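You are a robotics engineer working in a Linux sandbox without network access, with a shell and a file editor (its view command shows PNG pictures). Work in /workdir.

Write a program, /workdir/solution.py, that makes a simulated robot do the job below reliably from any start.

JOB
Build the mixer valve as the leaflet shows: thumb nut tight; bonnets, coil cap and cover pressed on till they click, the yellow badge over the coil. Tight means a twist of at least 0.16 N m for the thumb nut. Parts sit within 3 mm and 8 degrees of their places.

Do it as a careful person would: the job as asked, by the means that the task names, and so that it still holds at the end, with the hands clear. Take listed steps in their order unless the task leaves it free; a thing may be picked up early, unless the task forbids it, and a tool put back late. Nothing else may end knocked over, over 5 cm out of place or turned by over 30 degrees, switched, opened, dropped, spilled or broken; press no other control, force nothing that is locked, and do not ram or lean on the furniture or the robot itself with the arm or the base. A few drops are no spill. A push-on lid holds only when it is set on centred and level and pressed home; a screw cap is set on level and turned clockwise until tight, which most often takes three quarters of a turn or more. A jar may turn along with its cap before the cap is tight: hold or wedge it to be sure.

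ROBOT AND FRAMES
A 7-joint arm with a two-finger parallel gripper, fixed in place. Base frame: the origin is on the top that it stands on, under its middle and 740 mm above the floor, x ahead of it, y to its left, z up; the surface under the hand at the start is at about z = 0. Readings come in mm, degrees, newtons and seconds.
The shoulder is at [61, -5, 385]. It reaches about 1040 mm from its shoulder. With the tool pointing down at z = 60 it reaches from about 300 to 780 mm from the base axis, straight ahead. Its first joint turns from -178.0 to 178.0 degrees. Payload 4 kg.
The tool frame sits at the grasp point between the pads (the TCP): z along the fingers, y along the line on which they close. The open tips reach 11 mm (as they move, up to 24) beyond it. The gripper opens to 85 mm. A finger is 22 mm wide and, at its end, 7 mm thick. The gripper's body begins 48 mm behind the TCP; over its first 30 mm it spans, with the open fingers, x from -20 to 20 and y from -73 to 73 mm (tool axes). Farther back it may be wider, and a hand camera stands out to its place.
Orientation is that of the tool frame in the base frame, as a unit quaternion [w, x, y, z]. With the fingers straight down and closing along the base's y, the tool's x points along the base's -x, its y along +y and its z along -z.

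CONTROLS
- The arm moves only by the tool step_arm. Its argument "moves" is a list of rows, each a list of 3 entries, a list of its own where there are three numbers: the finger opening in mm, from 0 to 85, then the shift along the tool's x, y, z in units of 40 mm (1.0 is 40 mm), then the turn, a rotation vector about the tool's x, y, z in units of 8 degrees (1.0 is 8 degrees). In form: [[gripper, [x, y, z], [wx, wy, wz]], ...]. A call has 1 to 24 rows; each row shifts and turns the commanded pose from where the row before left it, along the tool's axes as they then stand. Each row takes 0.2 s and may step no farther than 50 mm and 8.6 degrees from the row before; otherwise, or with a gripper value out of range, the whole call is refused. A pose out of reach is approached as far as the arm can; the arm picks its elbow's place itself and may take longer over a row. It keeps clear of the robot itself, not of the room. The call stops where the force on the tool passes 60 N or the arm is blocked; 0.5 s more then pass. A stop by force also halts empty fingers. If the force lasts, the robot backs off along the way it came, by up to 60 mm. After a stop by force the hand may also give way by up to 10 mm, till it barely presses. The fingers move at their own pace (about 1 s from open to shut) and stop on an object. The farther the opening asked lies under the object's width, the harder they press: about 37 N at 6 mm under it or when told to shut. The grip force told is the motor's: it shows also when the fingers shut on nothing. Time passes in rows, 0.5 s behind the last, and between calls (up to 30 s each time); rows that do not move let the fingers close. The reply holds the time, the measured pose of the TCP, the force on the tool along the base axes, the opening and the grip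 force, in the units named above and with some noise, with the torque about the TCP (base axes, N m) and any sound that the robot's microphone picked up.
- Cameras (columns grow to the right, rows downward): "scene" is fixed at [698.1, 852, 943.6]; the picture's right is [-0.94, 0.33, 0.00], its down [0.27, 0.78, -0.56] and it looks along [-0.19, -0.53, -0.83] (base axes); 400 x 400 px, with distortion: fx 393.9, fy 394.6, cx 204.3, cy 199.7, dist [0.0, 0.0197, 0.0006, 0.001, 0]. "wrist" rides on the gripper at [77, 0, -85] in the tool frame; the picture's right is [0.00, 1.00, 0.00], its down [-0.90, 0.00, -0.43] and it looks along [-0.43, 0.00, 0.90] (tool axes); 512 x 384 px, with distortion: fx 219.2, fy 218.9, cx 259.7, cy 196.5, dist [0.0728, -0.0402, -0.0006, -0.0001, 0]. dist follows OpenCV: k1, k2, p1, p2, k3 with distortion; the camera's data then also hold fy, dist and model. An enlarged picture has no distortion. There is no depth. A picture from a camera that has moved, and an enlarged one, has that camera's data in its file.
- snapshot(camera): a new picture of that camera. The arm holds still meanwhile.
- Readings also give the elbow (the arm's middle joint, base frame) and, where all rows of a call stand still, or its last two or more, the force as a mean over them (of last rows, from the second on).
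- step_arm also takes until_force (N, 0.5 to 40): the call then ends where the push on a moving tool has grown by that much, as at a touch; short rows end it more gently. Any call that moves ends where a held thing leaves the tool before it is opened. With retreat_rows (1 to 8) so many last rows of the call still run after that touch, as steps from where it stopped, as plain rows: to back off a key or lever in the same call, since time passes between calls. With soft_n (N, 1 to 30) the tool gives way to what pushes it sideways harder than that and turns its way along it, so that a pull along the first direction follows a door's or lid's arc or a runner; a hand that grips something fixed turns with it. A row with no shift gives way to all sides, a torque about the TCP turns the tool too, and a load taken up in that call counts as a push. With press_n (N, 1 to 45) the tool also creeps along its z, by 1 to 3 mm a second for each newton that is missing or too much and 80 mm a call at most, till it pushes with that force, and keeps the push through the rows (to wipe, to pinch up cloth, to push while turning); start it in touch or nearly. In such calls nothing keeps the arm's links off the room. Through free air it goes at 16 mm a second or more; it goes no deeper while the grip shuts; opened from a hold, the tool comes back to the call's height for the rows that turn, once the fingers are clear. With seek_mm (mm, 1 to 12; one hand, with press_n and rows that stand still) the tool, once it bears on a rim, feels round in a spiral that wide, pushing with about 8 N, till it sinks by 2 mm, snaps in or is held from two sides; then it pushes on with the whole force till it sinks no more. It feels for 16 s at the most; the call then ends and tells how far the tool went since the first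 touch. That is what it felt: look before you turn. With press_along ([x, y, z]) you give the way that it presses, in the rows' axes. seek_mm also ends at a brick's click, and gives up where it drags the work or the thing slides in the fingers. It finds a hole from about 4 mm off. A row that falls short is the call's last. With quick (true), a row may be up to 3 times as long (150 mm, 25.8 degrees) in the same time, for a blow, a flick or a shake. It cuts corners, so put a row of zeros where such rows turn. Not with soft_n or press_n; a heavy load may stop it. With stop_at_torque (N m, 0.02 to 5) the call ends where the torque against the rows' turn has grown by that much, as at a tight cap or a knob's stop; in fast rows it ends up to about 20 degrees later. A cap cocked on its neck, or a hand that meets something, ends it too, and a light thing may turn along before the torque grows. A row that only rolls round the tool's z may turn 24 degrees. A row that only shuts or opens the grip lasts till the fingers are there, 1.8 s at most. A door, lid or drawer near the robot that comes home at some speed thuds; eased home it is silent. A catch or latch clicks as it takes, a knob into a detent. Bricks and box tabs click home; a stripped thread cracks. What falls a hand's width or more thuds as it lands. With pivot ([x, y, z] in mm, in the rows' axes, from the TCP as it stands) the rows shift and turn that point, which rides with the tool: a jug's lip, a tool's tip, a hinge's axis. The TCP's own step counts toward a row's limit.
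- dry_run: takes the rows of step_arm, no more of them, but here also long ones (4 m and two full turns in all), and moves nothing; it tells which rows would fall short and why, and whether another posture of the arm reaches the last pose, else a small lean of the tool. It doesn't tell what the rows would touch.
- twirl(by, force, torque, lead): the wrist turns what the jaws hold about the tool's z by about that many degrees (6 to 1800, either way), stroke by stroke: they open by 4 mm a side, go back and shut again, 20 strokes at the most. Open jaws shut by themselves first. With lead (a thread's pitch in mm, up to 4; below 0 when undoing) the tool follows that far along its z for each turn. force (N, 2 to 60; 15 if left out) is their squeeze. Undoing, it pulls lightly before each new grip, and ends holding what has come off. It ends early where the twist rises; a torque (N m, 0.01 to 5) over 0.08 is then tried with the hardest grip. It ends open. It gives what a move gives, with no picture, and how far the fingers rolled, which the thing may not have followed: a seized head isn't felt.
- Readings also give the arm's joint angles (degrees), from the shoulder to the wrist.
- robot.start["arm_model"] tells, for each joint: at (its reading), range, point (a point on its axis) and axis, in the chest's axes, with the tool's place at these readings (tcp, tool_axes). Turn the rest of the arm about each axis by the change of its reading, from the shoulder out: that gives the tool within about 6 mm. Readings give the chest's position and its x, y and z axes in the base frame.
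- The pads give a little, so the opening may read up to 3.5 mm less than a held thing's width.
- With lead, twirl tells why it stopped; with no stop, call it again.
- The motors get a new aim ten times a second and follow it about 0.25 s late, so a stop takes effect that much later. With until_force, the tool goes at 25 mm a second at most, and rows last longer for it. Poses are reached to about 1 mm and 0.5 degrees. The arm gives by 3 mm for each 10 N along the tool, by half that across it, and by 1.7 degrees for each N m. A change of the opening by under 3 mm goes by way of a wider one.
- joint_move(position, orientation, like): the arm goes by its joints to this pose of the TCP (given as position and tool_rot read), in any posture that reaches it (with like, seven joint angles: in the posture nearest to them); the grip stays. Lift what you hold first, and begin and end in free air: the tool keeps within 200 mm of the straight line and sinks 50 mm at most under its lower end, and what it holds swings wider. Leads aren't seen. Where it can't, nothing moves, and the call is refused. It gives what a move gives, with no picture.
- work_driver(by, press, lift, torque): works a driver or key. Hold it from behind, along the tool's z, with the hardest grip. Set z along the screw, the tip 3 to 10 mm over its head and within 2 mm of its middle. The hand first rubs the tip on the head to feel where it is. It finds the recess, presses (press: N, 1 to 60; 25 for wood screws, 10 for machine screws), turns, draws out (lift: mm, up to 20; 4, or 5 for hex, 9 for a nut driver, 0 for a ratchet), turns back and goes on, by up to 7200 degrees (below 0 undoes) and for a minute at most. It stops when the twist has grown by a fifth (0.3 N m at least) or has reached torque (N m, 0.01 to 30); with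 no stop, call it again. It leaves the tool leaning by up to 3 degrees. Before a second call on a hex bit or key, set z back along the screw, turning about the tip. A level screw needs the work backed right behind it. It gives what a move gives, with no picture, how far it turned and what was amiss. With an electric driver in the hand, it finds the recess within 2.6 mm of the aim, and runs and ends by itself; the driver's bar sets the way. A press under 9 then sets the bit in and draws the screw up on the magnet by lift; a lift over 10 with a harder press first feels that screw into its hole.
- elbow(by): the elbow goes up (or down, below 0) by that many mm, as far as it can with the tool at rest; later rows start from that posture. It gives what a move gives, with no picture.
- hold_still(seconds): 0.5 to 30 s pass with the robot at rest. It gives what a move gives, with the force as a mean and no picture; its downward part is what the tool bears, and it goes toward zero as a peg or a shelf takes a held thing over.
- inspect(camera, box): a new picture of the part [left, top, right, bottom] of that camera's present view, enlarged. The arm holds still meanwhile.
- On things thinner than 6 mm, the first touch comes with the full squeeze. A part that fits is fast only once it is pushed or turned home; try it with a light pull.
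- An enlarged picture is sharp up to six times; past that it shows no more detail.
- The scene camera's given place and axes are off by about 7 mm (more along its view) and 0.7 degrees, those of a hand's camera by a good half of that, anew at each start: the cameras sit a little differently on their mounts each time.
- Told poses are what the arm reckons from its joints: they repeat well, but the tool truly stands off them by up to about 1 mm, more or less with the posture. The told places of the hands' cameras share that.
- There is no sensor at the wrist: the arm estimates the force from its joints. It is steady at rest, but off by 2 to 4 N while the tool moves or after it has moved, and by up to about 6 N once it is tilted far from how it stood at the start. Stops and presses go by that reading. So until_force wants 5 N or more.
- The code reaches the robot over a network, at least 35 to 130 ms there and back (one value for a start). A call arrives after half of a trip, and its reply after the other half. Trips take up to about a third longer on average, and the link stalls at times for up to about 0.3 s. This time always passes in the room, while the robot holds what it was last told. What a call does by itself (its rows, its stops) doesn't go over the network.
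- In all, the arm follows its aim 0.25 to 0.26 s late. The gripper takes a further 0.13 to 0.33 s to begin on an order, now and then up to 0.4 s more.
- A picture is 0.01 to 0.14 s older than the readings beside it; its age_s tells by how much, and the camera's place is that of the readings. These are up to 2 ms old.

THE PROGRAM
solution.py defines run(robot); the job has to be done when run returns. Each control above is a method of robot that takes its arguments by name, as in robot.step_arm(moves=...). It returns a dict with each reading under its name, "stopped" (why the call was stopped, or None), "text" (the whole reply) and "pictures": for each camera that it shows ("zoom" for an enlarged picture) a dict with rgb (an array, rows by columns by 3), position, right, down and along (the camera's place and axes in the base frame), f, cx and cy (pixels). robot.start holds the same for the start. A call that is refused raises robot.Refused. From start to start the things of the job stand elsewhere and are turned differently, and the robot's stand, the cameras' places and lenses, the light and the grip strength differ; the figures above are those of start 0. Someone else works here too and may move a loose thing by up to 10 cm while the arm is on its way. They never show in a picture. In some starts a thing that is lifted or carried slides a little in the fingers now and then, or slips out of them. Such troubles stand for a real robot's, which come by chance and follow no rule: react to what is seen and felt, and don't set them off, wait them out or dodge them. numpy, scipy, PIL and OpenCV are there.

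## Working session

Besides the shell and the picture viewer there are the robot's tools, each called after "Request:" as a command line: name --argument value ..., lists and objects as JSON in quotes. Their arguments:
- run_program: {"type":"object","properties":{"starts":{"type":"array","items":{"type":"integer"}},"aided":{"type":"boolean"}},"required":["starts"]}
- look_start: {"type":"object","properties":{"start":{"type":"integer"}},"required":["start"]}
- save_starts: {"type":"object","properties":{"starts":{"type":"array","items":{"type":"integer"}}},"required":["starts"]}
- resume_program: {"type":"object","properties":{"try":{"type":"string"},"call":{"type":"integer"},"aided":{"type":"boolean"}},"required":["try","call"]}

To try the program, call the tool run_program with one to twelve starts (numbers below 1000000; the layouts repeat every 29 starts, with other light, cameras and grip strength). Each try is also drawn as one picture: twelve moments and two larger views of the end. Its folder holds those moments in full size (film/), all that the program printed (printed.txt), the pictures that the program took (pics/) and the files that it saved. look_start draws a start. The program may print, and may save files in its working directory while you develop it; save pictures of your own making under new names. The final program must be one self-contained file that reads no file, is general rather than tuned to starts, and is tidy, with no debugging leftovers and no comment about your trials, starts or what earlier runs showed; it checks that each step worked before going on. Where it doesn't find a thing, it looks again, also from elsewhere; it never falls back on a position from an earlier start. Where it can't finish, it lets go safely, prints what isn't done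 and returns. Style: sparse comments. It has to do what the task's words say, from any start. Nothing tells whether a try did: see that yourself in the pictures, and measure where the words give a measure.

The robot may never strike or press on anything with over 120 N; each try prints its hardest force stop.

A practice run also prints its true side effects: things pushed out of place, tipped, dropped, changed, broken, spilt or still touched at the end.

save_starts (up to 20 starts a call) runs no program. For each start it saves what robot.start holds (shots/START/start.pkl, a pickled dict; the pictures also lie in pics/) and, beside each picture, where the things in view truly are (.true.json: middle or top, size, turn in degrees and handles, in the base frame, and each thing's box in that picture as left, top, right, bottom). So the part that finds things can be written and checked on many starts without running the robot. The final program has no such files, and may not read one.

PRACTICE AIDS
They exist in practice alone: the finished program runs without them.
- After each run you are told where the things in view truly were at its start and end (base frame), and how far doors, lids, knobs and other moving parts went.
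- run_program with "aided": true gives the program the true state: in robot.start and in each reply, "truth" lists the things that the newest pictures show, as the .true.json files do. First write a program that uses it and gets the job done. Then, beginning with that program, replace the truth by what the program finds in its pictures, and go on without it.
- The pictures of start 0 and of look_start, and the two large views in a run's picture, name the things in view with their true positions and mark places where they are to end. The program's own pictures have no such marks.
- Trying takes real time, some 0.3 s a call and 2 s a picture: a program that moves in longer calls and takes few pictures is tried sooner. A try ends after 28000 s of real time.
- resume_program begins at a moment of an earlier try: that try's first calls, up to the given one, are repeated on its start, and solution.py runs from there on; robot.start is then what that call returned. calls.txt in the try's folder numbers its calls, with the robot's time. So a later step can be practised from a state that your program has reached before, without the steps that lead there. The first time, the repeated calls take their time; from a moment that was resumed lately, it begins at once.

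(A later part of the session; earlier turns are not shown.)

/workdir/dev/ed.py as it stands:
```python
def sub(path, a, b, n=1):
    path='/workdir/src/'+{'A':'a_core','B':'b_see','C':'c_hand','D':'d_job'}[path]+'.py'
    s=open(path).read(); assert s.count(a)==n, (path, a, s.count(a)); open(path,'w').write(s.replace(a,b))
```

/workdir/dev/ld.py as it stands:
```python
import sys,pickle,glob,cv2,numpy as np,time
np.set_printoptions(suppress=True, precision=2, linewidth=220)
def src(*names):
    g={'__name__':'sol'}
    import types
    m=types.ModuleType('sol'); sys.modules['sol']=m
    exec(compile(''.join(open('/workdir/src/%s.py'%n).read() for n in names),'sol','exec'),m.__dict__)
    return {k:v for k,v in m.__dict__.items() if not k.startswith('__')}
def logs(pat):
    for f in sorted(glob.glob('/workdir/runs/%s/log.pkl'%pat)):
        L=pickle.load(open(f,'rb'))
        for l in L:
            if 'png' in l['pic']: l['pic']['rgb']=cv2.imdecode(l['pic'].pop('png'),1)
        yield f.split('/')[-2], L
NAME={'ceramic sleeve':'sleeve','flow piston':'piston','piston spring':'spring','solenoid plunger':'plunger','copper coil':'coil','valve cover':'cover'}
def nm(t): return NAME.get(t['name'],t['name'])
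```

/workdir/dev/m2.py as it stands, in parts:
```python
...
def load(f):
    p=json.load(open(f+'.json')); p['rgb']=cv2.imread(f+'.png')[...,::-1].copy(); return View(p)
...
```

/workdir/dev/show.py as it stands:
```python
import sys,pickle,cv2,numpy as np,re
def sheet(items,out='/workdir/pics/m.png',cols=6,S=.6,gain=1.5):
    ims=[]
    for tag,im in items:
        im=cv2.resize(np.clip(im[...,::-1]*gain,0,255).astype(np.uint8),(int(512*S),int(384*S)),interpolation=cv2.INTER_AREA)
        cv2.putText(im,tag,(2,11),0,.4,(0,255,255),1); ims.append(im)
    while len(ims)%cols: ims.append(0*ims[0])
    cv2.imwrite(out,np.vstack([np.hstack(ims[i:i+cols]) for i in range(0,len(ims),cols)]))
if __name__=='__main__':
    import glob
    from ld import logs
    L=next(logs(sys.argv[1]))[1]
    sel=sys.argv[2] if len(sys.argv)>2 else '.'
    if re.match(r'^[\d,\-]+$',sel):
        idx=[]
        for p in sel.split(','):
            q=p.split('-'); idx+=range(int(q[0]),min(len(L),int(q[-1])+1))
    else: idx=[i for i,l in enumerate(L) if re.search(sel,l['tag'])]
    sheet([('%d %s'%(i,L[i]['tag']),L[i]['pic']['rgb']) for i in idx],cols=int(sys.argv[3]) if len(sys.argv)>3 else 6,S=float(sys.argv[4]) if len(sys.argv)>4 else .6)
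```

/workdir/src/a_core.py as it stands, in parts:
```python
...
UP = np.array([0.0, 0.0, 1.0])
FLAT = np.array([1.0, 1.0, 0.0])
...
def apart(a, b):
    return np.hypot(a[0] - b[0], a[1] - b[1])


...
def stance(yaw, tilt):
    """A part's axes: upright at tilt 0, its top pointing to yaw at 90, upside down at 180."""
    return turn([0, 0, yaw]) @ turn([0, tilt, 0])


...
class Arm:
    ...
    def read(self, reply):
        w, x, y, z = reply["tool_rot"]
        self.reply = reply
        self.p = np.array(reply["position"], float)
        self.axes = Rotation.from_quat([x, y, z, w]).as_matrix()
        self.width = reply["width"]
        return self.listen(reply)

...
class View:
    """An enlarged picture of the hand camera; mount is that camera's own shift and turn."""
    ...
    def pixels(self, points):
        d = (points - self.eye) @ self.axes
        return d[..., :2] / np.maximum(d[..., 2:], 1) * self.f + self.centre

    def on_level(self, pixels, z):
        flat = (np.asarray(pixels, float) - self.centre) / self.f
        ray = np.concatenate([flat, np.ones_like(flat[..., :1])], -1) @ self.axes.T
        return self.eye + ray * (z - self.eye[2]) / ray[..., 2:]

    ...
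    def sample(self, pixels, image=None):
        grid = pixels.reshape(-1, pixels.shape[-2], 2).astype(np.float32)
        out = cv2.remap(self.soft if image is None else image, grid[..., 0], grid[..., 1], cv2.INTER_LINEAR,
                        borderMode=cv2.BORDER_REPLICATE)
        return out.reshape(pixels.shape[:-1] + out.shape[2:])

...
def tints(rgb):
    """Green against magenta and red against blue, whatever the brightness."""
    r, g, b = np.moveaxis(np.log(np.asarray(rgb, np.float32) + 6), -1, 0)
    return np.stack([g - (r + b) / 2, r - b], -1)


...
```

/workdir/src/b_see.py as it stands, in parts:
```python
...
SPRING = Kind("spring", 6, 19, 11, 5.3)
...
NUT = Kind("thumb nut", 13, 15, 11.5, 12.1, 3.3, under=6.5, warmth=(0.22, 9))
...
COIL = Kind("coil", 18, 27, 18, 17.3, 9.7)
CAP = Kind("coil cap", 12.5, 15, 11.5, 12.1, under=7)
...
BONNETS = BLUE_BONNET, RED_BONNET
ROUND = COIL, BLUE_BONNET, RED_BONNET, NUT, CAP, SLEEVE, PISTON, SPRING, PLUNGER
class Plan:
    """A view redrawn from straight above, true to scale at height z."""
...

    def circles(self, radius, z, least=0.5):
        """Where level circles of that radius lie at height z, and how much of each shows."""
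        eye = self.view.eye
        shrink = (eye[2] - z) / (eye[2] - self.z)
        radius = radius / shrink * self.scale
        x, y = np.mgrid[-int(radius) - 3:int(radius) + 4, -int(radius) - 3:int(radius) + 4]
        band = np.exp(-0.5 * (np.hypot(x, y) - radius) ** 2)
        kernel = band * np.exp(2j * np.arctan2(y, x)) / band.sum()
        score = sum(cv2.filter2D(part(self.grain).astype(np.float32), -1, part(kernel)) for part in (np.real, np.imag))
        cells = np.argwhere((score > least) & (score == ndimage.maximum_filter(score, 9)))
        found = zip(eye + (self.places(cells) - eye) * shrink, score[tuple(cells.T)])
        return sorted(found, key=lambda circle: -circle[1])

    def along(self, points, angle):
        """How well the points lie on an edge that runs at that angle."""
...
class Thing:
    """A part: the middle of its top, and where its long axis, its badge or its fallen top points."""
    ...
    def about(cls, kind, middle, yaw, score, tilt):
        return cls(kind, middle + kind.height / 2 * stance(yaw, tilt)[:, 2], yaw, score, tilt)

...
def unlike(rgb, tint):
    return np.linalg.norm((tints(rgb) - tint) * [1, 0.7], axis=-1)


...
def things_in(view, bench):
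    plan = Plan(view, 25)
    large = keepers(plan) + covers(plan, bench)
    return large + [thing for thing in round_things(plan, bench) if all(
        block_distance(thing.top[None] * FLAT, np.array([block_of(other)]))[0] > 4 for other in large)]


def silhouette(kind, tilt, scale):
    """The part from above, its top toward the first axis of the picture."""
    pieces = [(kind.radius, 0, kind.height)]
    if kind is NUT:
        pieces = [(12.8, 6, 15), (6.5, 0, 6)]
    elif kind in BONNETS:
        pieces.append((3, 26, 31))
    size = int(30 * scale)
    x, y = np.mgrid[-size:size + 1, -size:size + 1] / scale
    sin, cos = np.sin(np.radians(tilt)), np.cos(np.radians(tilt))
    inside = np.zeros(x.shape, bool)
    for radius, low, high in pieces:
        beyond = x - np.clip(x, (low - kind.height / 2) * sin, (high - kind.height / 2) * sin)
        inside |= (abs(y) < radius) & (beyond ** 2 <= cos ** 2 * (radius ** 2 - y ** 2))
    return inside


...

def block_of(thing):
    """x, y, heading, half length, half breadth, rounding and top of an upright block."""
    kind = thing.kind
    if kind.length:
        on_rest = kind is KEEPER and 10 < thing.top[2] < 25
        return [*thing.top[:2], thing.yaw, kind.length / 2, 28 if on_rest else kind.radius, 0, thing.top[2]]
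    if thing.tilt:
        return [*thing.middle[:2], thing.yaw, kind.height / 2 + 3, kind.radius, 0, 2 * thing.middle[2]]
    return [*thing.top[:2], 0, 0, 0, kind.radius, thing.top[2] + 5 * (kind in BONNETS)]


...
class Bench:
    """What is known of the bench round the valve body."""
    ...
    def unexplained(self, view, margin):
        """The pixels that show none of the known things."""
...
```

```bash
cd /workdir/runs && for s in 33 35 61; do echo == $s; grep -n "cover" 018_start$s/out.txt | cut -c1-200 | head -24; done; echo; grep -n "plunger" 018_start48/out.txt | cut -c1-200 | head -50
```

```text
== 33
76:#367 p94 t669 identify cover [869.9 423.3  40.5]  -> <cover [868.2 423.4  40.5] yaw 75 tilt 0 s 0.90> | [818.9 396.5 322.8] [ 0. 40.] w 85.3   J 
77:#376 p96 t682 pick <cover [868.2 423.4  40.5] yaw 75 tilt 0 s 0.90> cover ->  | [855.9 393.7  94.6] [27. 40.] w 58.4 foot 30.7  J [ 15  86 -25  24  -1  40  44]
78:#381 p96 t692 set_down cover ->  | [665.4 386.8 129.6] [-3. 40.] w 84.4   J [ 34  55   1  91 -16  -6  13]
79:#384 p97 t696 identify cover [694.  402.2  40.5]  -> <cover [697.3 404.1  40.5] yaw 30 tilt 0 s 0.89> | [641.3 371.2 223.5] [-3. 10.] w 84.4   J 
80:#393 p99 t708 pick <cover [697.3 404.1  40.5] yaw 30 tilt 0 s 0.89> cover ->  | [694.5 402.6  98.3] [-2. 10.] w 58.0 foot 29.8  J [ 36  73  13  38 -13  60   2]
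83:#402 p100 t725 put_on cover ->  | [575.2 199.1 186.8] [24. 10.] w 84.0  heard: snap J 
84:#405 p101 t728 sits cover -> True | [522.6 146.1 298.7] [28. -0.] w 84.0  heard: snap J 
== 35
75:#348 p84 t644 identify cover [863.4 426.1  40.5]  -> <cover [863.6 426.2  40.5] yaw 64 tilt 0 s 0.91> | [815.4 401.3 324.5] [-0. 40.] w 85.2   J 
76:#355 p85 t656 pick <cover [863.6 426.2  40.5] yaw 64 tilt 0 s 0.91> cover -> EXC | [848.3 394.8  62.5] [37. 50.] w 72.8   J [  7  94 -49  24   5  38  68]
77:cover: the grip missed it
78:#357 p85 t659 free_hand cover ->  | [848.  394.6  91.7] [37. 50.] w 85.2   J 
79:#363 p87 t668 identify cover [864.1 426.   40.5]  -> <cover [864.1 426.3  40.5] yaw 64 tilt 0 s 0.93> | [815.7 400.2 324.7] [ 0. 40.] w 85.2   J 
80:#370 p88 t680 pick <cover [864.1 426.3  40.5] yaw 64 tilt 0 s 0.93> cover -> EXC | [848.1 394.7  62.3] [37. 50.] w 73.2   J [  7  94 -50  24   5  38  68]
81:cover: the grip missed it
82:#372 p88 t682 free_hand cover ->  | [848.9 394.9  92.7] [37. 50.] w 85.2   J 
83:#378 p90 t691 identify cover [864.  426.3  40.5]  -> <cover [864.1 426.3  40.5] yaw 64 tilt 0 s 0.93> | [815.4 400.8 324.6] [ 0. 40.] w 85.2   J 
84:#385 p91 t703 pick <cover [864.1 426.3  40.5] yaw 64 tilt 0 s 0.93> cover -> EXC | [848.8 395.6  62. ] [37. 50.] w 74.0   J [  8  95 -52  23   9  39  67]
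85:cover: the grip missed it
86:#387 p91 t706 free_hand cover ->  | [849.2 395.   92.2] [37. 50.] w 85.2   J 
87:#393 p93 t714 identify cover [864.5 426.4  40.5]  -> <cover [864.6 426.4  40.5] yaw 64 tilt 0 s 0.93> | [815.3 401.  325.8] [-0. 40.] w 85.2   J 
88:#400 p94 t725 pick <cover [864.6 426.4  40.5] yaw 64 tilt 0 s 0.93> cover -> EXC | [849.1 394.8  61.6] [37. 50.] w 73.2   J [  7  95 -52  23   7  39  68]
89:cover: the grip missed it
90:#402 p94 t727 free_hand cover ->  | [849.8 394.1  91.2] [37. 50.] w 85.2   J 
91:#408 p96 t736 identify cover [865.7 426.8  40.5]  -> <cover [865.5 427.1  40.5] yaw 64 tilt 0 s 0.93> | [815.6 400.9 324.9] [-0. 40.] w 85.2   J 
92:#415 p97 t747 pick <cover [865.5 427.1  40.5] yaw 64 tilt 0 s 0.93> cover -> EXC | [850.3 396.   62.1] [37. 50.] w 73.6   J [  8  95 -51  22   6  39  68]
93:cover: the grip missed it
94:#417 p97 t750 free_hand cover ->  | [851.  396.   92.4] [37. 50.] w 85.2   J 
95:#423 p99 t758 identify cover [865.7 427.1  40.5]  -> <cover [865.5 427.1  40.5] yaw 64 tilt 0 s 0.93> | [815.2 400.9 325.6] [-0. 40.] w 85.2   J 
96:#430 p100 t769 pick <cover [865.5 427.1  40.5] yaw 64 tilt 0 s 0.93> cover -> EXC | [850.4 394.9  62.4] [38. 50.] w 72.5   J [  8  95 -53  21   8  41  68]
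97:cover: the grip missed it
98:#432 p100 t772 free_hand cover ->  | [850.2 395.2  92.3] [38. 50.] w 85.2   J 
== 61
97:#487 p125 t855 identify cover [ 860.4 -327.6   40.5]  -> <cover [ 860.7 -328.    40.5] yaw 6 tilt 0 s 0.96> | [ 836.4 -329.8  206.1] [29. 30.] w 85.2   J 
98:#494 p126 t865 pick <cover [ 860.7 -328.    40.5] yaw 6 tilt 0 s 0.96> cover -> EXC | [ 848.9 -329.8   65.7] [29. 40.] w 60.7   J [-39  83 -32  39   4  31  46]
99:cover: the grip missed it
100:#496 p126 t867 free_hand cover ->  | [ 848.7 -329.    93.6] [29. 40.] w 73.2   J 
101:#503 p128 t876 identify cover [ 861.8 -328.6   40.5]  -> <cover [ 862.1 -329.1   40.5] yaw 6 tilt 0 s 0.96> | [ 837.2 -331.2  208.4] [29. 30.] w 85.2   J 
102:#510 p129 t885 pick <cover [ 862.1 -329.1   40.5] yaw 6 tilt 0 s 0.96> cover -> EXC | [ 849.2 -330.4   65.9] [29. 40.] w 60.5   J [-39  83 -31  39   3  30  46]
103:cover: the grip missed it
104:#512 p129 t888 free_hand cover ->  | [ 849.1 -330.9   94.8] [29. 40.] w 72.7   J 
105:#519 p131 t896 identify cover [ 862.6 -329.5   40.5]  -> <cover [ 862.5 -329.6   40.5] yaw 6 tilt 0 s 0.93> | [ 837.9 -332.8  209. ] [29. 30.] w 84.7   J 
106:#526 p132 t905 pick <cover [ 862.5 -329.6   40.5] yaw 6 tilt 0 s 0.93> cover -> EXC | [ 849.6 -331.1   66. ] [29. 40.] w 60.5   J [-39  83 -30  39   3  30  47]
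107:cover: the grip missed it
108:#528 p132 t908 free_hand cover ->  | [ 849.4 -330.3   94.1] [29. 40.] w 72.7   J 
109:#534 p134 t917 identify cover [ 863.6 -330.1   40.5]  -> <cover [ 863.4 -330.1   40.5] yaw 6 tilt 0 s 0.95> | [ 868.8 -328.8  206.4] [28. 45.] w 84.7   J 
110:#543 p136 t927 pick <cover [ 863.4 -330.1   40.5] yaw 6 tilt 0 s 0.95> cover ->  | [ 850.6 -331.7   94.1] [29. 40.] w 59.3 foot 27.9  J [-39  81 -31  39   4  33  45]
113:#553 p137 t945 put_on cover ->  | [ 537.1 -264.5  195. ] [29. 39.] w 84.0  heard: snap J 
114:#556 p138 t949 sits cover -> True | [ 473.7 -265.5  303.9] [33. -0.] w 84.0  heard: snap J 

64:#308 p80 t583 identify plunger [708.5 403.8  19. ]  -> <plunger [708.6 402.8  19. ] yaw 0 tilt 0 s 0.98> | [657.1 370.8 129.9] [ 0. 10.] w 27.9   J 
65:#317 p82 t592 pick <plunger [708.6 402.8  19. ] yaw 0 tilt 0 s 0.98> plunger -> EXC | [705.  401.1  76.6] [-0. 10.] w 0.0 foot 30.8  J [31 77 -5 32  6 61 -2]
66:plunger: it slipped out of the fingers
67:#319 p82 t594 free_hand plunger ->  | [705.2 401.1 107.1] [-0. 10.] w 24.0   J 
68:#326 p84 t603 identify plunger [693.5 398.4   8. ]  ->  | [628.  356.9 112.4] [-0. -0.] w 85.2   J 
72:#378 p109 t689 identify plunger [900.5 381.5   8. ]  ->  | [905.8 383.3 123.5] [ 0. 45.] w 85.2   J 
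73:#381 p110 t693 identify plunger [913.2 419.3   8. ]  -> <plunger [910.9 415.    6. ] yaw 76 tilt 90 s 0.66> | [827.5 377.4 325.4] [ 0. 40.] w 85.2   J 
74:#384 p111 t696 identify plunger [910.9 415.    6. ]  -> <plunger [908.2 405.4   6. ] yaw 76 tilt 90 s 0.66> | [829.5 375.2 325.4] [ 0. 40.] w 85.2   J 
76:#387 p111 t704 pick <plunger [908.2 405.4   6. ] yaw 76 tilt 90 s 0.66> plunger -> EXC | [437.4 183.9 369.3] [-3.  0.] w 85.2   J [22 17 -6 93  2 70 -5]
77:plunger: it is out of reach
78:#389 p111 t706 free_hand plunger ->  | [436.9 183.6 399.6] [-3.  0.] w 85.2   J 
79:#392 p112 t712 identify plunger [908.2 405.4   6. ]  -> <plunger [901.7 381.8   6. ] yaw 76 tilt 90 s 0.64> | [831.8 369.8 324.9] [-0. 40.] w 85.2   J 
81:#395 p112 t719 pick <plunger [901.7 381.8   6. ] yaw 76 tilt 90 s 0.64> plunger -> EXC | [438.5 181.1 370.4] [-3.  0.] w 85.2   J [21 17 -6 93  2 70 -5]
82:plunger: it is out of reach
83:#397 p112 t721 free_hand plunger ->  | [438.4 181.1 400.9] [-3.  0.] w 85.2   J 
84:#401 p113 t727 identify plunger [901.7 381.8   6. ]  ->  | [906.5 383.3 120.9] [ 1. 45.] w 85.2   J 
85:plunger: it is not where it was
86:#403 p113 t730 free_hand plunger ->  | [906.5 384.9 151.1] [ 1. 45.] w 85.2   J 
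87:#409 p115 t738 identify plunger [895.3 371.6   8. ]  ->  | [901.1 374.3 124.1] [ 0. 45.] w 85.2   J 
88:#412 p116 t743 identify plunger [906.5 403.4   8. ]  -> <plunger [900.9 379.4   6. ] yaw 76 tilt 90 s 0.66> | [832.6 368.8 325. ] [-0. 40.] w 85.2   J 
89:#415 p117 t747 identify plunger [900.9 379.4   6. ]  ->  | [906.6 381.8 121.5] [ 1. 45.] w 85.2   J 
90:plunger: it is not where it was
91:#417 p117 t750 free_hand plunger ->  | [906.5 381.8 151.7] [ 1. 45.] w 85.2   J 
92:#423 p119 t758 identify plunger [898.9 374.8   8. ]  ->  | [903.9 377.4 122.5] [-0. 45.] w 85.2   J 
93:#426 p120 t762 identify plunger [908.4 410.4   8. ]  -> <plunger [903.2 387.2   6. ] yaw 76 tilt 90 s 0.66> | [830.2 372.6 325.1] [ 0. 40.] w 85.2   J 
94:#429 p121 t766 identify plunger [903.2 387.2   6. ]  ->  | [908.2 390.  122.1] [ 1. 45.] w 85.2   J 
95:plunger: it is not where it was
96:#431 p121 t769 free_hand plunger ->  | [907.8 389.7 151.9] [ 1. 45.] w 85.2   J 
97:#437 p123 t777 identify plunger [902.9 389.4   8. ]  ->  | [907.9 391.3 123.4] [ 0. 45.] w 85.2   J 
98:#440 p124 t781 identify plunger [918.8 451.2   8. ]  ->  | [816.7 397.9 325.3] [-0. 40.] w 85.2   J 
100:#459 p133 t811 identify plunger [693.6 398.8   8. ]  ->  | [628.3 357.3 112.9] [ 0. -0.] w 85.2   J 
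103:#495 p150 t866 identify plunger [894.5 365.7   8. ]  ->  | [899.8 368.2 123.4] [-0. 45.] w 85.2   J 
105:#515 p159 t905 identify plunger [607.7 299.8  19. ]  ->  | [607.3 276.1 115.4] [62. 30.] w 27.6   J 
106:plunger: it is not where it was
107:#517 p159 t908 free_hand plunger ->  | [607.6 275.5 146.3] [62. 30.] w 39.6   J 
108:Stopped: the plunger could not be fitted. Not done: plunger, coil, coil cap, cover
```

```bash
cd /workdir/dev && python show.py 018_start48 81-83,108-112,132 5 0.7
```

```text
(no output)
```

View /workdir/pics/m.png

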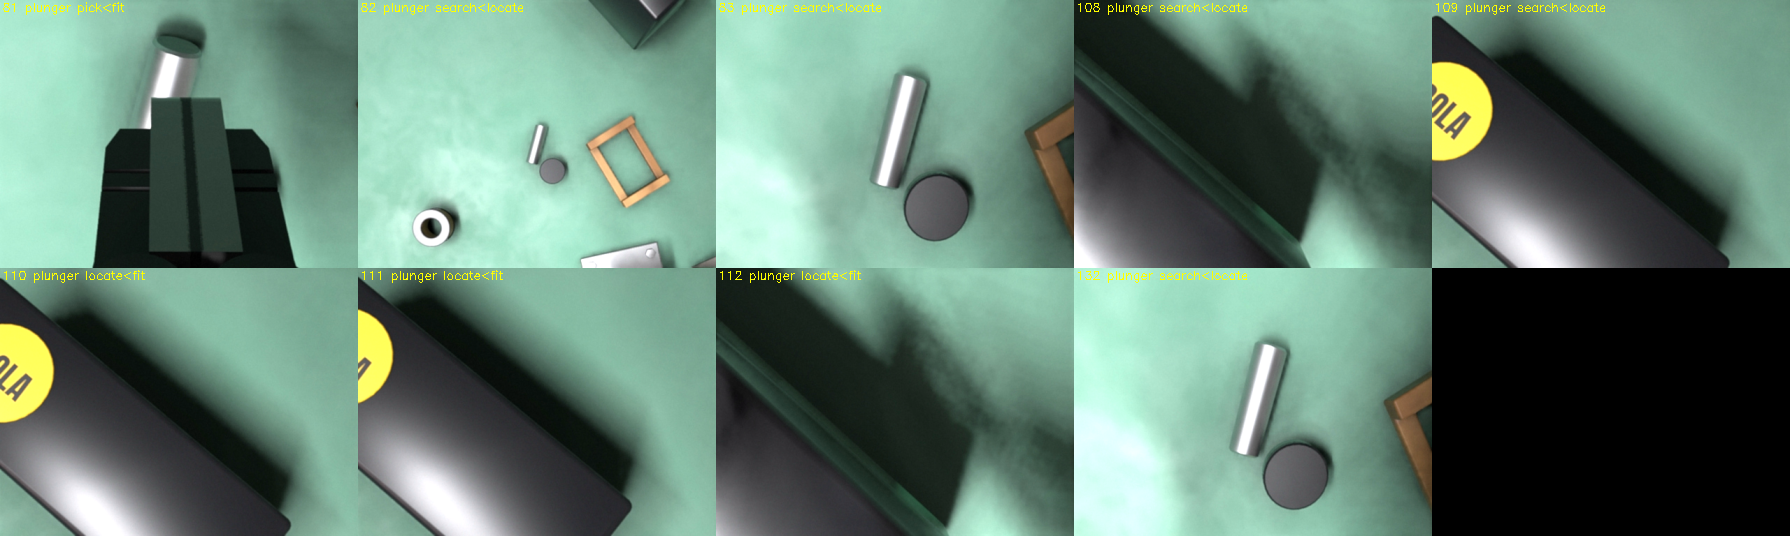

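```bash
cd /workdir/dev && cat > mkset.py <<'EOF'
from ld import *
globals().update(src('a_core','b_see','c_hand','d_job'))
K={k.name:k for k in ROUND}
S=[]
for n,L in logs('0[1-9][0-9]*'):
    if n<'016': continue
    for i,l in enumerate(L):
        if not l['truth'] or not l.get('body'): continue
        view=View(l['pic'],l['mount'])
        if not (l['tag'].startswith('close') or 'search<' in l['tag'] or 'locate<' in l['tag']): continue
        c=view.on_level(np.array([256,192]),8); span=apart(view.on_level(np.array([256,0]),8),c)
        if span>75: continue
        T=[t for t in l['truth'] if nm(t) in K and apart(t['centre'],c)<25 and t['centre'][2]<30]
        F=[t for t in T if abs(t.get('tilt',0))>20 and not (t.get('tilt',0)>160 and not K[nm(t)].under)]
        if F or 'search<' in l['tag'] and not T:
            pic=dict(l['pic']); 
            S.append(dict(name='%s:%d'%(n,i),pic=pic,mount=l['mount'],body=l['body'],blocks=l.get('blocks'),near=c,truth=F))
pickle.dump(S,open('/workdir/dev/fset.pkl','wb'))
print(len(S),sum(bool(s['truth']) for s in S))
print([s['truth'][0] for s in S if s['truth']][0])
import show; show.sheet([(s['name'][4:]+' '+' '.join('%s %d'%(nm(t),t['tilt']) for t in s['truth']),s['pic']['rgb']) for s in S if s['truth']],cols=8,S=.45,gain=1.2)
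EOF
python mkset.py
```

```text
43 15
{'name': 'ceramic sleeve', 'centre': [317.0, 393.0, 9.0], 'size': [19.0, 19.0, 31.0], 'yaw': -48.0, 'tilt': 90, 'foot_top_z': [-4.0, 23.0]}
```

View /workdir/pics/m.png

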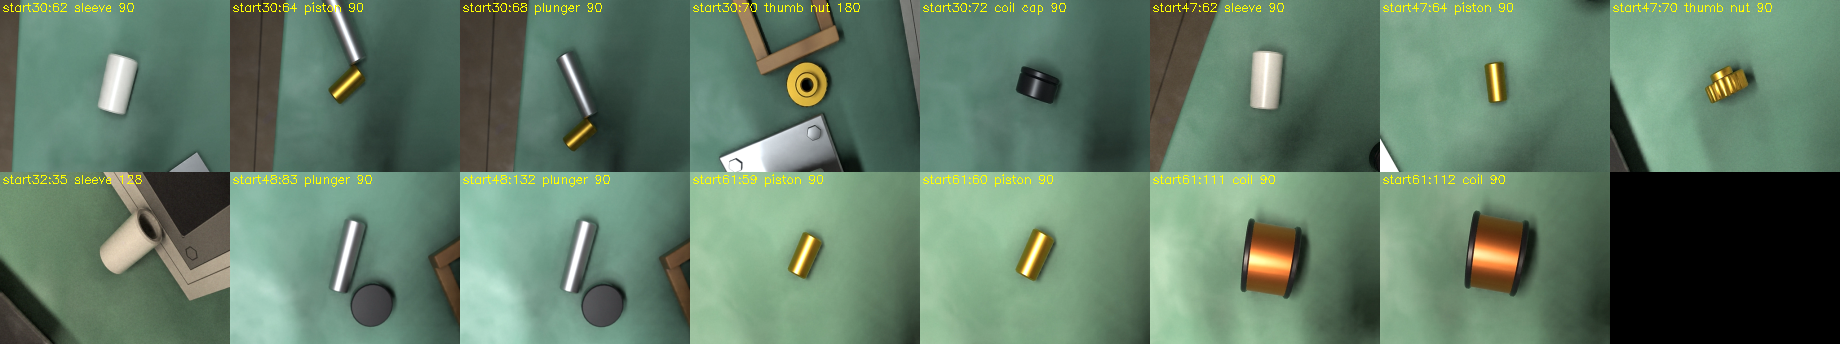

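```bash
cd /workdir/dev && python - <<'EOF'
s=open('/workdir/src/b_see.py').read()
a=s.index('def silhouette('); b=s.index('def block_of(')
new='''def silhouette(kind, yaw, tilt, scale):
    """The distance of each cell from the part's outline as seen from above, below 0 inside."""
    pieces = [(kind.radius, 0, kind.height)]
    if kind is NUT:
        pieces = [(12.8, 6, 15), (6.5, 0, 6)]
    elif kind in BONNETS:
        pieces.append((3, 26, 31))
    size = int(30 * scale)
    x, y = np.tensordot(stance(yaw, 0)[:2, :2].T, np.mgrid[-size:size + 1, -size:size + 1] / scale, 1)
    sin, cos = np.sin(np.radians(tilt)), np.cos(np.radians(tilt))
    inside = np.zeros(x.shape, np.uint8)
    for radius, low, high in pieces:
        beyond = x - np.clip(x, (low - kind.height / 2) * sin, (high - kind.height / 2) * sin)
        inside |= (abs(y) < radius) & (beyond ** 2 <= cos ** 2 * (radius ** 2 - y ** 2))
    outward, inward = (cv2.distanceTransform(mask, cv2.DIST_L2, 5) for mask in (1 - inside, inside))
    return cv2.GaussianBlur(outward - inward, (0, 0), 1) / scale


def fallen(kind, view, near, bench):
    """The part lying on its side or upside down near the spot, in a view from straight above."""
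    plan = Plan(view, kind.radius)
    places = plan.places(np.stack(np.indices(plan.seen.shape), -1))
    telling = (plan.seen * view.sample(view.pixels(places), bench.unexplained(view, 1.5))).astype(np.float32)
    foreign = ndimage.binary_closing(unlike(plan.rgb, bench.tint) > 0.11, iterations=4 if kind is SPRING else 1)
    evidence = np.where(ndimage.binary_fill_holes(foreign), telling, -telling)
    warm = cv2.GaussianBlur(tints(plan.rgb)[..., 1] - bench.tint[1], (0, 0), 6)
    low, high = (0.24, 9) if kind is COIL else kind.warmth
    allowed = (np.linalg.norm((places - near) * FLAT, axis=-1) < 25) & (low < warm) & (warm < high)
    best = None
    for tilt in (90, 157 if kind in BONNETS else 180)[:1 + bool(kind.under)]:
        for yaw in range(0, 1 if tilt == 180 else 360 if kind.under else 180, 4):
            distance = silhouette(kind, yaw, tilt, plan.scale)
            inside, border, edge = distance < 0, abs(distance - 2.2) < 1.4, np.exp(-2 * distance ** 2)
            area = 0.5 * (inside / inside.sum() - border / border.sum())
            dx, dy = np.gradient(distance)
            colour = cv2.filter2D(evidence, -1, area)
            shape = plan.match(edge * np.exp(2j * np.arctan2(dy, dx)) / edge.sum(), telling)
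            score = allowed * (colour + shape) / (1 + cv2.filter2D(telling, -1, abs(area)))
            if score.max() > (best[0] if best else 0.3):
                at = np.unravel_index(score.argmax(), score.shape)
                best = score.max(), places[at], yaw, tilt
                global DBG; DBG = colour[at], shape[at]
    if best is None:
        return None
    score, middle, yaw, tilt = best
    if tilt > 90:
        return Thing.about(kind, middle * FLAT + (kind.height / 2 + 4.5 * (kind in BONNETS)) * UP, yaw, score, 180)
    if kind is CAP:
        groove = np.mgrid[2:5.5:8j, -7:7:8j, 12:13].reshape(3, -1).T
        yaw = max(yaw, yaw + 180, key=lambda a: plan.along(middle + groove @ stance(a, 0).T, a + 90))
    return Thing.about(kind, middle, yaw, score, 90)


'''
open('/workdir/src/b_see.py','w').write(s[:a]+new+s[b:])
from ed import sub
sub('B','''    def circles(self, radius, z, least=0.5):''','''    def match(self, pattern, weight=1):
        """How well the edges round each cell run as the pattern's do."""
        return sum(cv2.filter2D((part(self.grain) * weight).astype(np.float32), -1, part(pattern))
                   for part in (np.real, np.imag))

    def circles(self, radius, z, least=0.5):''')
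sub('B','''        kernel = band * np.exp(2j * np.arctan2(y, x)) / band.sum()
        score = sum(cv2.filter2D(part(self.grain).astype(np.float32), -1, part(kernel)) for part in (np.real, np.imag))
''','''        score = self.match(band * np.exp(2j * np.arctan2(y, x)) / band.sum())
''')
EOF
cat > t12.py <<'EOF'
from ld import *
G=src('a_core','b_see','c_hand','d_job'); globals().update(G)
import multiprocessing as mp
K={k.name:k for k in ROUND}
S=pickle.load(open('fset.pkl','rb'))
def one(s):
    view=View(s['pic'],s['mount']); bench=Bench(*s['body']); out=[]
    if s['blocks'] is not None: bench.body=s['blocks'].tolist()
    if s['truth']:
        T=min(s['truth'],key=lambda t:apart(t['centre'],s['near'])); k=K[nm(T)]
        bench.body=[b for b in bench.body if apart(b,T['centre'])>6]
        t0=time.time(); th=fallen(k,view,np.array(T['centre']),bench)
        up=[(t.kind.name,round(t.score,2)) for t in things_in(view,bench.tint) if apart(t.top,T['centre'])<10]
        return '+ %s %s %d: '%(s['name'],k.name,T['tilt'])+('None' if not th else '%s yaw %d tilt %d score %.2f %s %.1fs'%((th.middle-T['centre']).round(1),th.yaw,th.tilt,th.score,np.round(getattr(sys.modules['sol'],'DBG',0),2),time.time()-t0))+(' UP %s'%up if up else '')
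    if len(sys.argv)>1: return ''
    for k in ROUND:
        th=fallen(k,view,s['near'],bench)
        if th and th.score>.4: out.append('%s %d %.2f %s'%(k.name,th.tilt,th.score,np.round(getattr(sys.modules['sol'],'DBG',0),2)))
    return '- %s %s'%(s['name'],out) if out else ''
cv2.setNumThreads(1)
with mp.Pool() as p: print('\n'.join(sorted(x for x in p.map(one,S) if x)))
EOF
nproc; time python t12.py
```

```text
2
+ 016_start30:62 sleeve 90: [ 1.1 -0.5  0.5] yaw 44 tilt 90 score 0.89 [0.94 0.84] 1.4s
+ 016_start30:64 piston 90: [0.8 0.3 0. ] yaw 8 tilt 90 score 0.86 [0.93 0.8 ] 1.4s
+ 016_start30:68 plunger 90: [ 2.1 -0.9  0. ] yaw 80 tilt 90 score 0.68 [0.7  0.66] 1.4s
+ 016_start30:70 thumb nut 180: [ 1.2 -1.  -0.5] yaw 0 tilt 180 score 0.90 [0.87 0.93] 2.2s
+ 016_start30:72 coil cap 90: [ 2.  -2.4 -0.5] yaw 28 tilt 90 score 0.79 [0.81 0.77] 2.5s
+ 016_start47:62 sleeve 90: [1.2 0.2 0.5] yaw 24 tilt 90 score 0.89 [0.95 0.82] 1.3s
+ 016_start47:64 piston 90: [ 0.  -0.1  0. ] yaw 36 tilt 90 score 0.93 [0.99 0.87] 1.3s
+ 016_start47:70 thumb nut 90: [0.6 1.  0. ] yaw 188 tilt 90 score 0.79 [0.91 0.67] 2.1s
+ 017_start32:35 sleeve 128: [ 0.2  1.9 -6.5] yaw 88 tilt 90 score 0.43 [0.36 0.23] 1.2s
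+ 018_start48:132 plunger 90: [ 2.5 -1.8  0. ] yaw 16 tilt 90 score 0.74 [0.67 0.79] 1.3s
+ 018_start48:83 plunger 90: [ 2.2 -1.8  0. ] yaw 16 tilt 90 score 0.74 [0.66 0.77] 1.2s
+ 018_start61:111 coil 90: [1.3 0.6 0. ] yaw 72 tilt 90 score 0.77 [0.81 0.72] 0.9s
+ 018_start61:112 coil 90: [1.  0.9 0. ] yaw 72 tilt 90 score 0.76 [0.79 0.73] 0.8s
+ 018_start61:59 piston 90: [ 0.7 -0.6  0. ] yaw 136 tilt 90 score 0.92 [0.98 0.87] 1.1s
+ 018_start61:60 piston 90: [ 0.3 -0.3  0. ] yaw 136 tilt 90 score 0.92 [0.98 0.87] 0.9s
- 017_start32:70 ['spring 90 0.41 [0.58 0.24]']
- 018_start48:115 ['spring 90 0.42 [0.49 0.27]', 'plunger 90 0.41 [0.38 0.35]']
- 018_start48:123 ['spring 90 0.41 [0.42 0.24]']
real	4m32.939s
user	7m52.009s
sys	0m1.105s
```

```bash
cd /workdir/runs && sed -n 1,96p 018_start61/out.txt | grep -v "identify.*tilt 0\|sits.*True\|put_on.*->  |" | cut -c1-185
```

```text
#37 p18 t44 survey 0 ->  | [ 822.7 -260.   326.6] [ 0. 35.] w 85.2   J 
#53 p26 t79 survey 110 ->  | [ 814.7 -150.4  328.4] [-0. 30.] w 85.2   J 
#69 p34 t110 survey -110 ->  | [ 830.6 -372.2  324.9] [-0. 40.] w 85.2   J 
#83 p37 t146 pick <sleeve [ 465.  -335.9   15.5] yaw 0 tilt 0 s 0.94> sleeve ->  | [ 465.  -336.2   72.2] [-90.   0.] w 18.5 foot 30.3  J [ -48   55  -14   89   19   38 -105]
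#89 p38 t157 sink [ 498.6 -265.2   41.9] 77.9 -> True | [ 498.8 -265.3  120.1] [31. -0.] w 18.5 foot 78.2  J 
#107 p42 t179 pick <sleeve [ 479.3 -185.4   15.5] yaw 0 tilt 0 s 0.96> sleeve ->  | [ 479.  -185.6   72.3] [-90.   0.] w 18.5 foot 30.1  J [ -34   50  -16  104   25   29 -112]
#113 p43 t189 sink [ 553.1 -265.2   42.2] 77.6 -> True | [ 553.1 -265.1  118.9] [28.  0.] w 18.5 foot 76.7  J 
#137 p53 t214 survey 0 ->  | [ 823.1 -260.   326.7] [-0. 34.] w 85.2   J 
#150 p56 t247 pick <piston [ 432.8 -153.8   11. ] yaw 0 tilt 0 s 0.98> piston ->  | [ 432.8 -154.    65.8] [ 0. -0.] w 11.5 foot 29.7  J [-45  52 -32 114  56  30 -51]
#152 p56 t250 put_on piston -> EXC | [ 481.4 -236.   169.4] [23.  0.] w 0.0 foot 133.3  J 
piston: stopped in row 12: the held thing left the tool; the commanded pose is now the measured one
#154 p56 t252 free_hand piston ->  | [ 480.9 -235.5  199.4] [23.  0.] w 24.0   J 
#161 p58 t262 sits piston -> False | [ 470.9 -297.7  180.5] [86. 20.] w 24.0   J 
#167 p60 t273 identify piston [ 534.5 -136.     8. ]  -> <piston [ 534.7 -135.6    6. ] yaw 136 tilt 90 s 0.99> | [ 458.8 -115.6  111.8] [ 0. -0.] w 85.2   J 
#170 p61 t276 identify piston [ 534.7 -135.6    6. ]  -> <piston [ 534.3 -135.3    6. ] yaw 136 tilt 90 s 0.99> | [ 460.6 -115.4  110.9] [1. 0.] w 85.2   J 
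#178 p62 t286 pick <piston [ 534.3 -135.3    6. ] yaw 136 tilt 90 s 0.99> piston ->  | [ 520.9 -122.8   53. ] [-29.  62.] w 12.0 foot 25.3  J [ 16  77   3 129 -50 -75 -24]
#183 p62 t298 set_down piston ->  | [ 543.4 -112.7   70.2] [ 43. -28.] w 25.7   J [-7 66 -6 68 21 72 22]
#195 p65 t311 pick <piston [ 528.5 -121.5   11. ] yaw 0 tilt 0 s 0.98> piston ->  | [ 528.3 -121.6   66.3] [0. 0.] w 11.5 foot 30.2  J [-16  51  -2  99   3  30  -3]
#200 p66 t318 sink [ 498.6 -265.2   36.1] 96.8 -> True | [ 498.9 -265.4  132.6] [31.  0.] w 11.5 foot 96.5  J 
#217 p70 t336 pick <piston [403.6 -86.4  11. ] yaw 0 tilt 0 s 0.98> piston ->  | [403.3 -86.2  66.5] [ 0. -0.] w 12.0 foot 30.7  J [-16  45  -2 124   8  11  -7]
#222 p71 t344 sink [ 552.6 -265.2   35.8] 97.1 -> True | [ 552.2 -265.1  133. ] [28. -0.] w 12.0 foot 97.2  J 
#239 p75 t362 pick <spring [ 285.5 -337.7    9.5] yaw 0 tilt 0 s 0.91> spring ->  | [ 286.  -338.    63.1] [0. 0.] w 11.5 foot 30.4  J [-56  47   1 115  -2  18   2]
#244 p76 t369 sink [ 498.5 -265.2   32.7] 100.2 -> True | [ 498.2 -265.3  132.5] [31.  0.] w 11.5 foot 99.8  J 
#261 p80 t387 pick <spring [ 353.8 -284.7    9.5] yaw 0 tilt 0 s 0.94> spring ->  | [ 353.6 -284.8   63.4] [-0.  0.] w 11.5 foot 29.8  J [-45  47  -1 114   2  18  -2]
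#266 p81 t394 sink [ 552.5 -265.2   33.6] 99.3 -> True | [ 553.2 -265.6  131.9] [28. -0.] w 11.5 foot 98.3  J 
#283 p85 t414 pick <red bonnet [ 368.5 -357.6   13. ] yaw 0 tilt 0 s 0.97> red bonnet ->  | [ 368.1 -357.6   61.5] [-30.   0.] w 28.3 foot 30.7  J [-47  51   3 102  -6  27 -25]
#288 p86 t422 sink [ 498.3 -265.2   30.8] 95.2 -> True | [ 498.4 -265.4  126.2] [31. -0.] w 28.3 foot 95.4  J 
#289 p86 t425 press 17 8 ->  | [ 498.8 -264.7  125.3] [31. -0.] w 28.3  heard: snap J 
#306 p90 t444 pick <blue bonnet [ 346.  -115.5   13. ] yaw 0 tilt 0 s 0.98> blue bonnet ->  | [ 349.7 -117.1   61.5] [ -0. -10.] w 28.8 foot 30.6  J [-27  47  -7 122  14  22 -14]
#311 p91 t453 sink [ 556.3 -265.2   30.9] 95.2 -> True | [ 556.6 -265.1  126.6] [ 28. -10.] w 28.8 foot 95.7  J 
#312 p91 t455 press 17 8 ->  | [ 556.3 -264.9  125.4] [ 28. -10.] w 28.8  heard: snap J 
#329 p95 t473 pick <keeper strip [ 662.4 -347.3   15. ] yaw 178 tilt 0 s 0.99> keeper strip ->  | [ 662.1 -346.9   58.9] [28.  0.] w 25.7 foot 42.1  J [-34  76 -14  38  15  67  22]
#334 p96 t480 sink [ 525.  -265.2   16.8] 119.7 -> True | [ 526.  -265.2  136.7] [30.  0.] w 25.7 foot 119.9  J 
#351 p100 t499 pick <thumb nut [ 686.  -259.3    7.5] yaw 0 tilt 0 s 0.81> thumb nut ->  | [ 685.9 -258.8   58.1] [-0. -0.] w 25.7 foot 30.8  J [-26  72  -9  46   9  62  -4]
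#356 p101 t506 sink [ 525.4 -265.2   27.3] 128.5 -> True | [ 525.4 -265.   156.7] [29.  0.] w 25.7 foot 129.4  J 
#357 p101 t529 twirl 360 ->  | [ 525.4 -264.8  155.1] [-150.   -1.] w 38.4   J 
#367 p102 t595 twirl 720 ->  | [ 525.9 -264.8  152.3] [-151.   -0.] w 37.9   J 
#370 p102 t659 twirl 720 ->  | [ 526.1 -265.2  155.1] [-55.  -1.] w 38.4   J 
#372 p102 t702 twirl 720 -> the twist at the wrist rose to the torque asked for | [ 526.2 -265.2  154.1] [-18.   0.] w 38.4   J 
#378 p102 t713 push_top thumb nut 0 -> -0.3 | [ 525.4 -265.1  202.6] [29.  0.] w 0.0   J 
#390 p105 t725 pick <plunger [ 680.4 -135.    19. ] yaw 0 tilt 0 s 0.97> plunger ->  | [ 680.4 -135.    77.2] [-0. -0.] w 12.0 foot 30.4  J [-12  64   1  61  -2  55   1]
#395 p106 t732 sink [ 597.3 -265.3   46.8] 82.5 -> True | [ 597.6 -265.4  128.6] [26. -0.] w 12.0 foot 81.8  J 
#412 p110 t751 pick <coil [ 769.5 -109.    13.5] yaw 0 tilt 0 s 0.95> coil ->  | [ 769.1 -109.2   62.3] [0. 0.] w 34.3 foot 29.8  J [-9 80  1 25 -1 75  1]
#414 p110 t754 put_on coil -> EXC | [ 663.5 -206.3  120.1] [16.  0.] w 0.0 foot 87.6  J 
coil: stopped in row 11: the held thing left the tool; the commanded pose is now the measured one
#416 p110 t757 free_hand coil ->  | [ 664.  -205.4  149.6] [16.  0.] w 48.0   J 
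#422 p112 t765 identify coil [ 713.  -121.9    8. ]  -> <coil [ 710.5 -123.8   18. ] yaw 72 tilt 90 s 0.66> | [ 637.2 -107.1  112.8] [-0. -0.] w 85.2   J 
#425 p113 t767 identify coil [ 710.5 -123.8   18. ]  -> <coil [ 710.2 -123.9   18. ] yaw 72 tilt 90 s 0.67> | [ 635.1 -109.9  123.3] [ 1. -0.] w 85.2   J 
#433 p114 t778 pick <coil [ 710.2 -123.9   18. ] yaw 72 tilt 90 s 0.67> coil ->  | [ 713.2 -115.7   61.2] [ 82. -28.] w 35.5 foot 34.5  J [ 2 79 -1 36 28 77 61]
#439 p114 t792 set_down coil ->  | [ 682.9 -121.3   70.8] [11. 62.] w 49.7   J [-25  70  -7 114  18 -64   8]
#451 p117 t805 pick <coil [ 696.1 -120.9   13.5] yaw 0 tilt 0 s 0.95> coil ->  | [ 696.6 -120.3   62.4] [ 0. -0.] w 35.3 foot 30.1  J [-12  67  -3  57   3  56  -2]
#456 p118 t814 sink [ 597.4 -265.3   32.3] 73.6 -> True | [ 597.  -265.1  106.5] [26.  0.] w 35.3 foot 74.2  J 
#473 p122 t834 pick <coil cap [ 909.8 -197.2    7.5] yaw 0 tilt 0 s 0.94> coil cap ->  | [ 898.1 -194.4   58.3] [ 0. 30.] w 24.7 foot 31.0  J [-14  82  -1  31   1  38   0]
#478 p123 t842 sink [ 584.9 -265.3   27.2] 104.3 -> True | [ 584.5 -264.9  131.8] [26. 30.] w 24.7 foot 104.6  J 
#479 p123 t845 press 17 8 ->  | [ 583.9 -264.8  129.4] [27. 31.] w 24.7  heard: snap J 
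```

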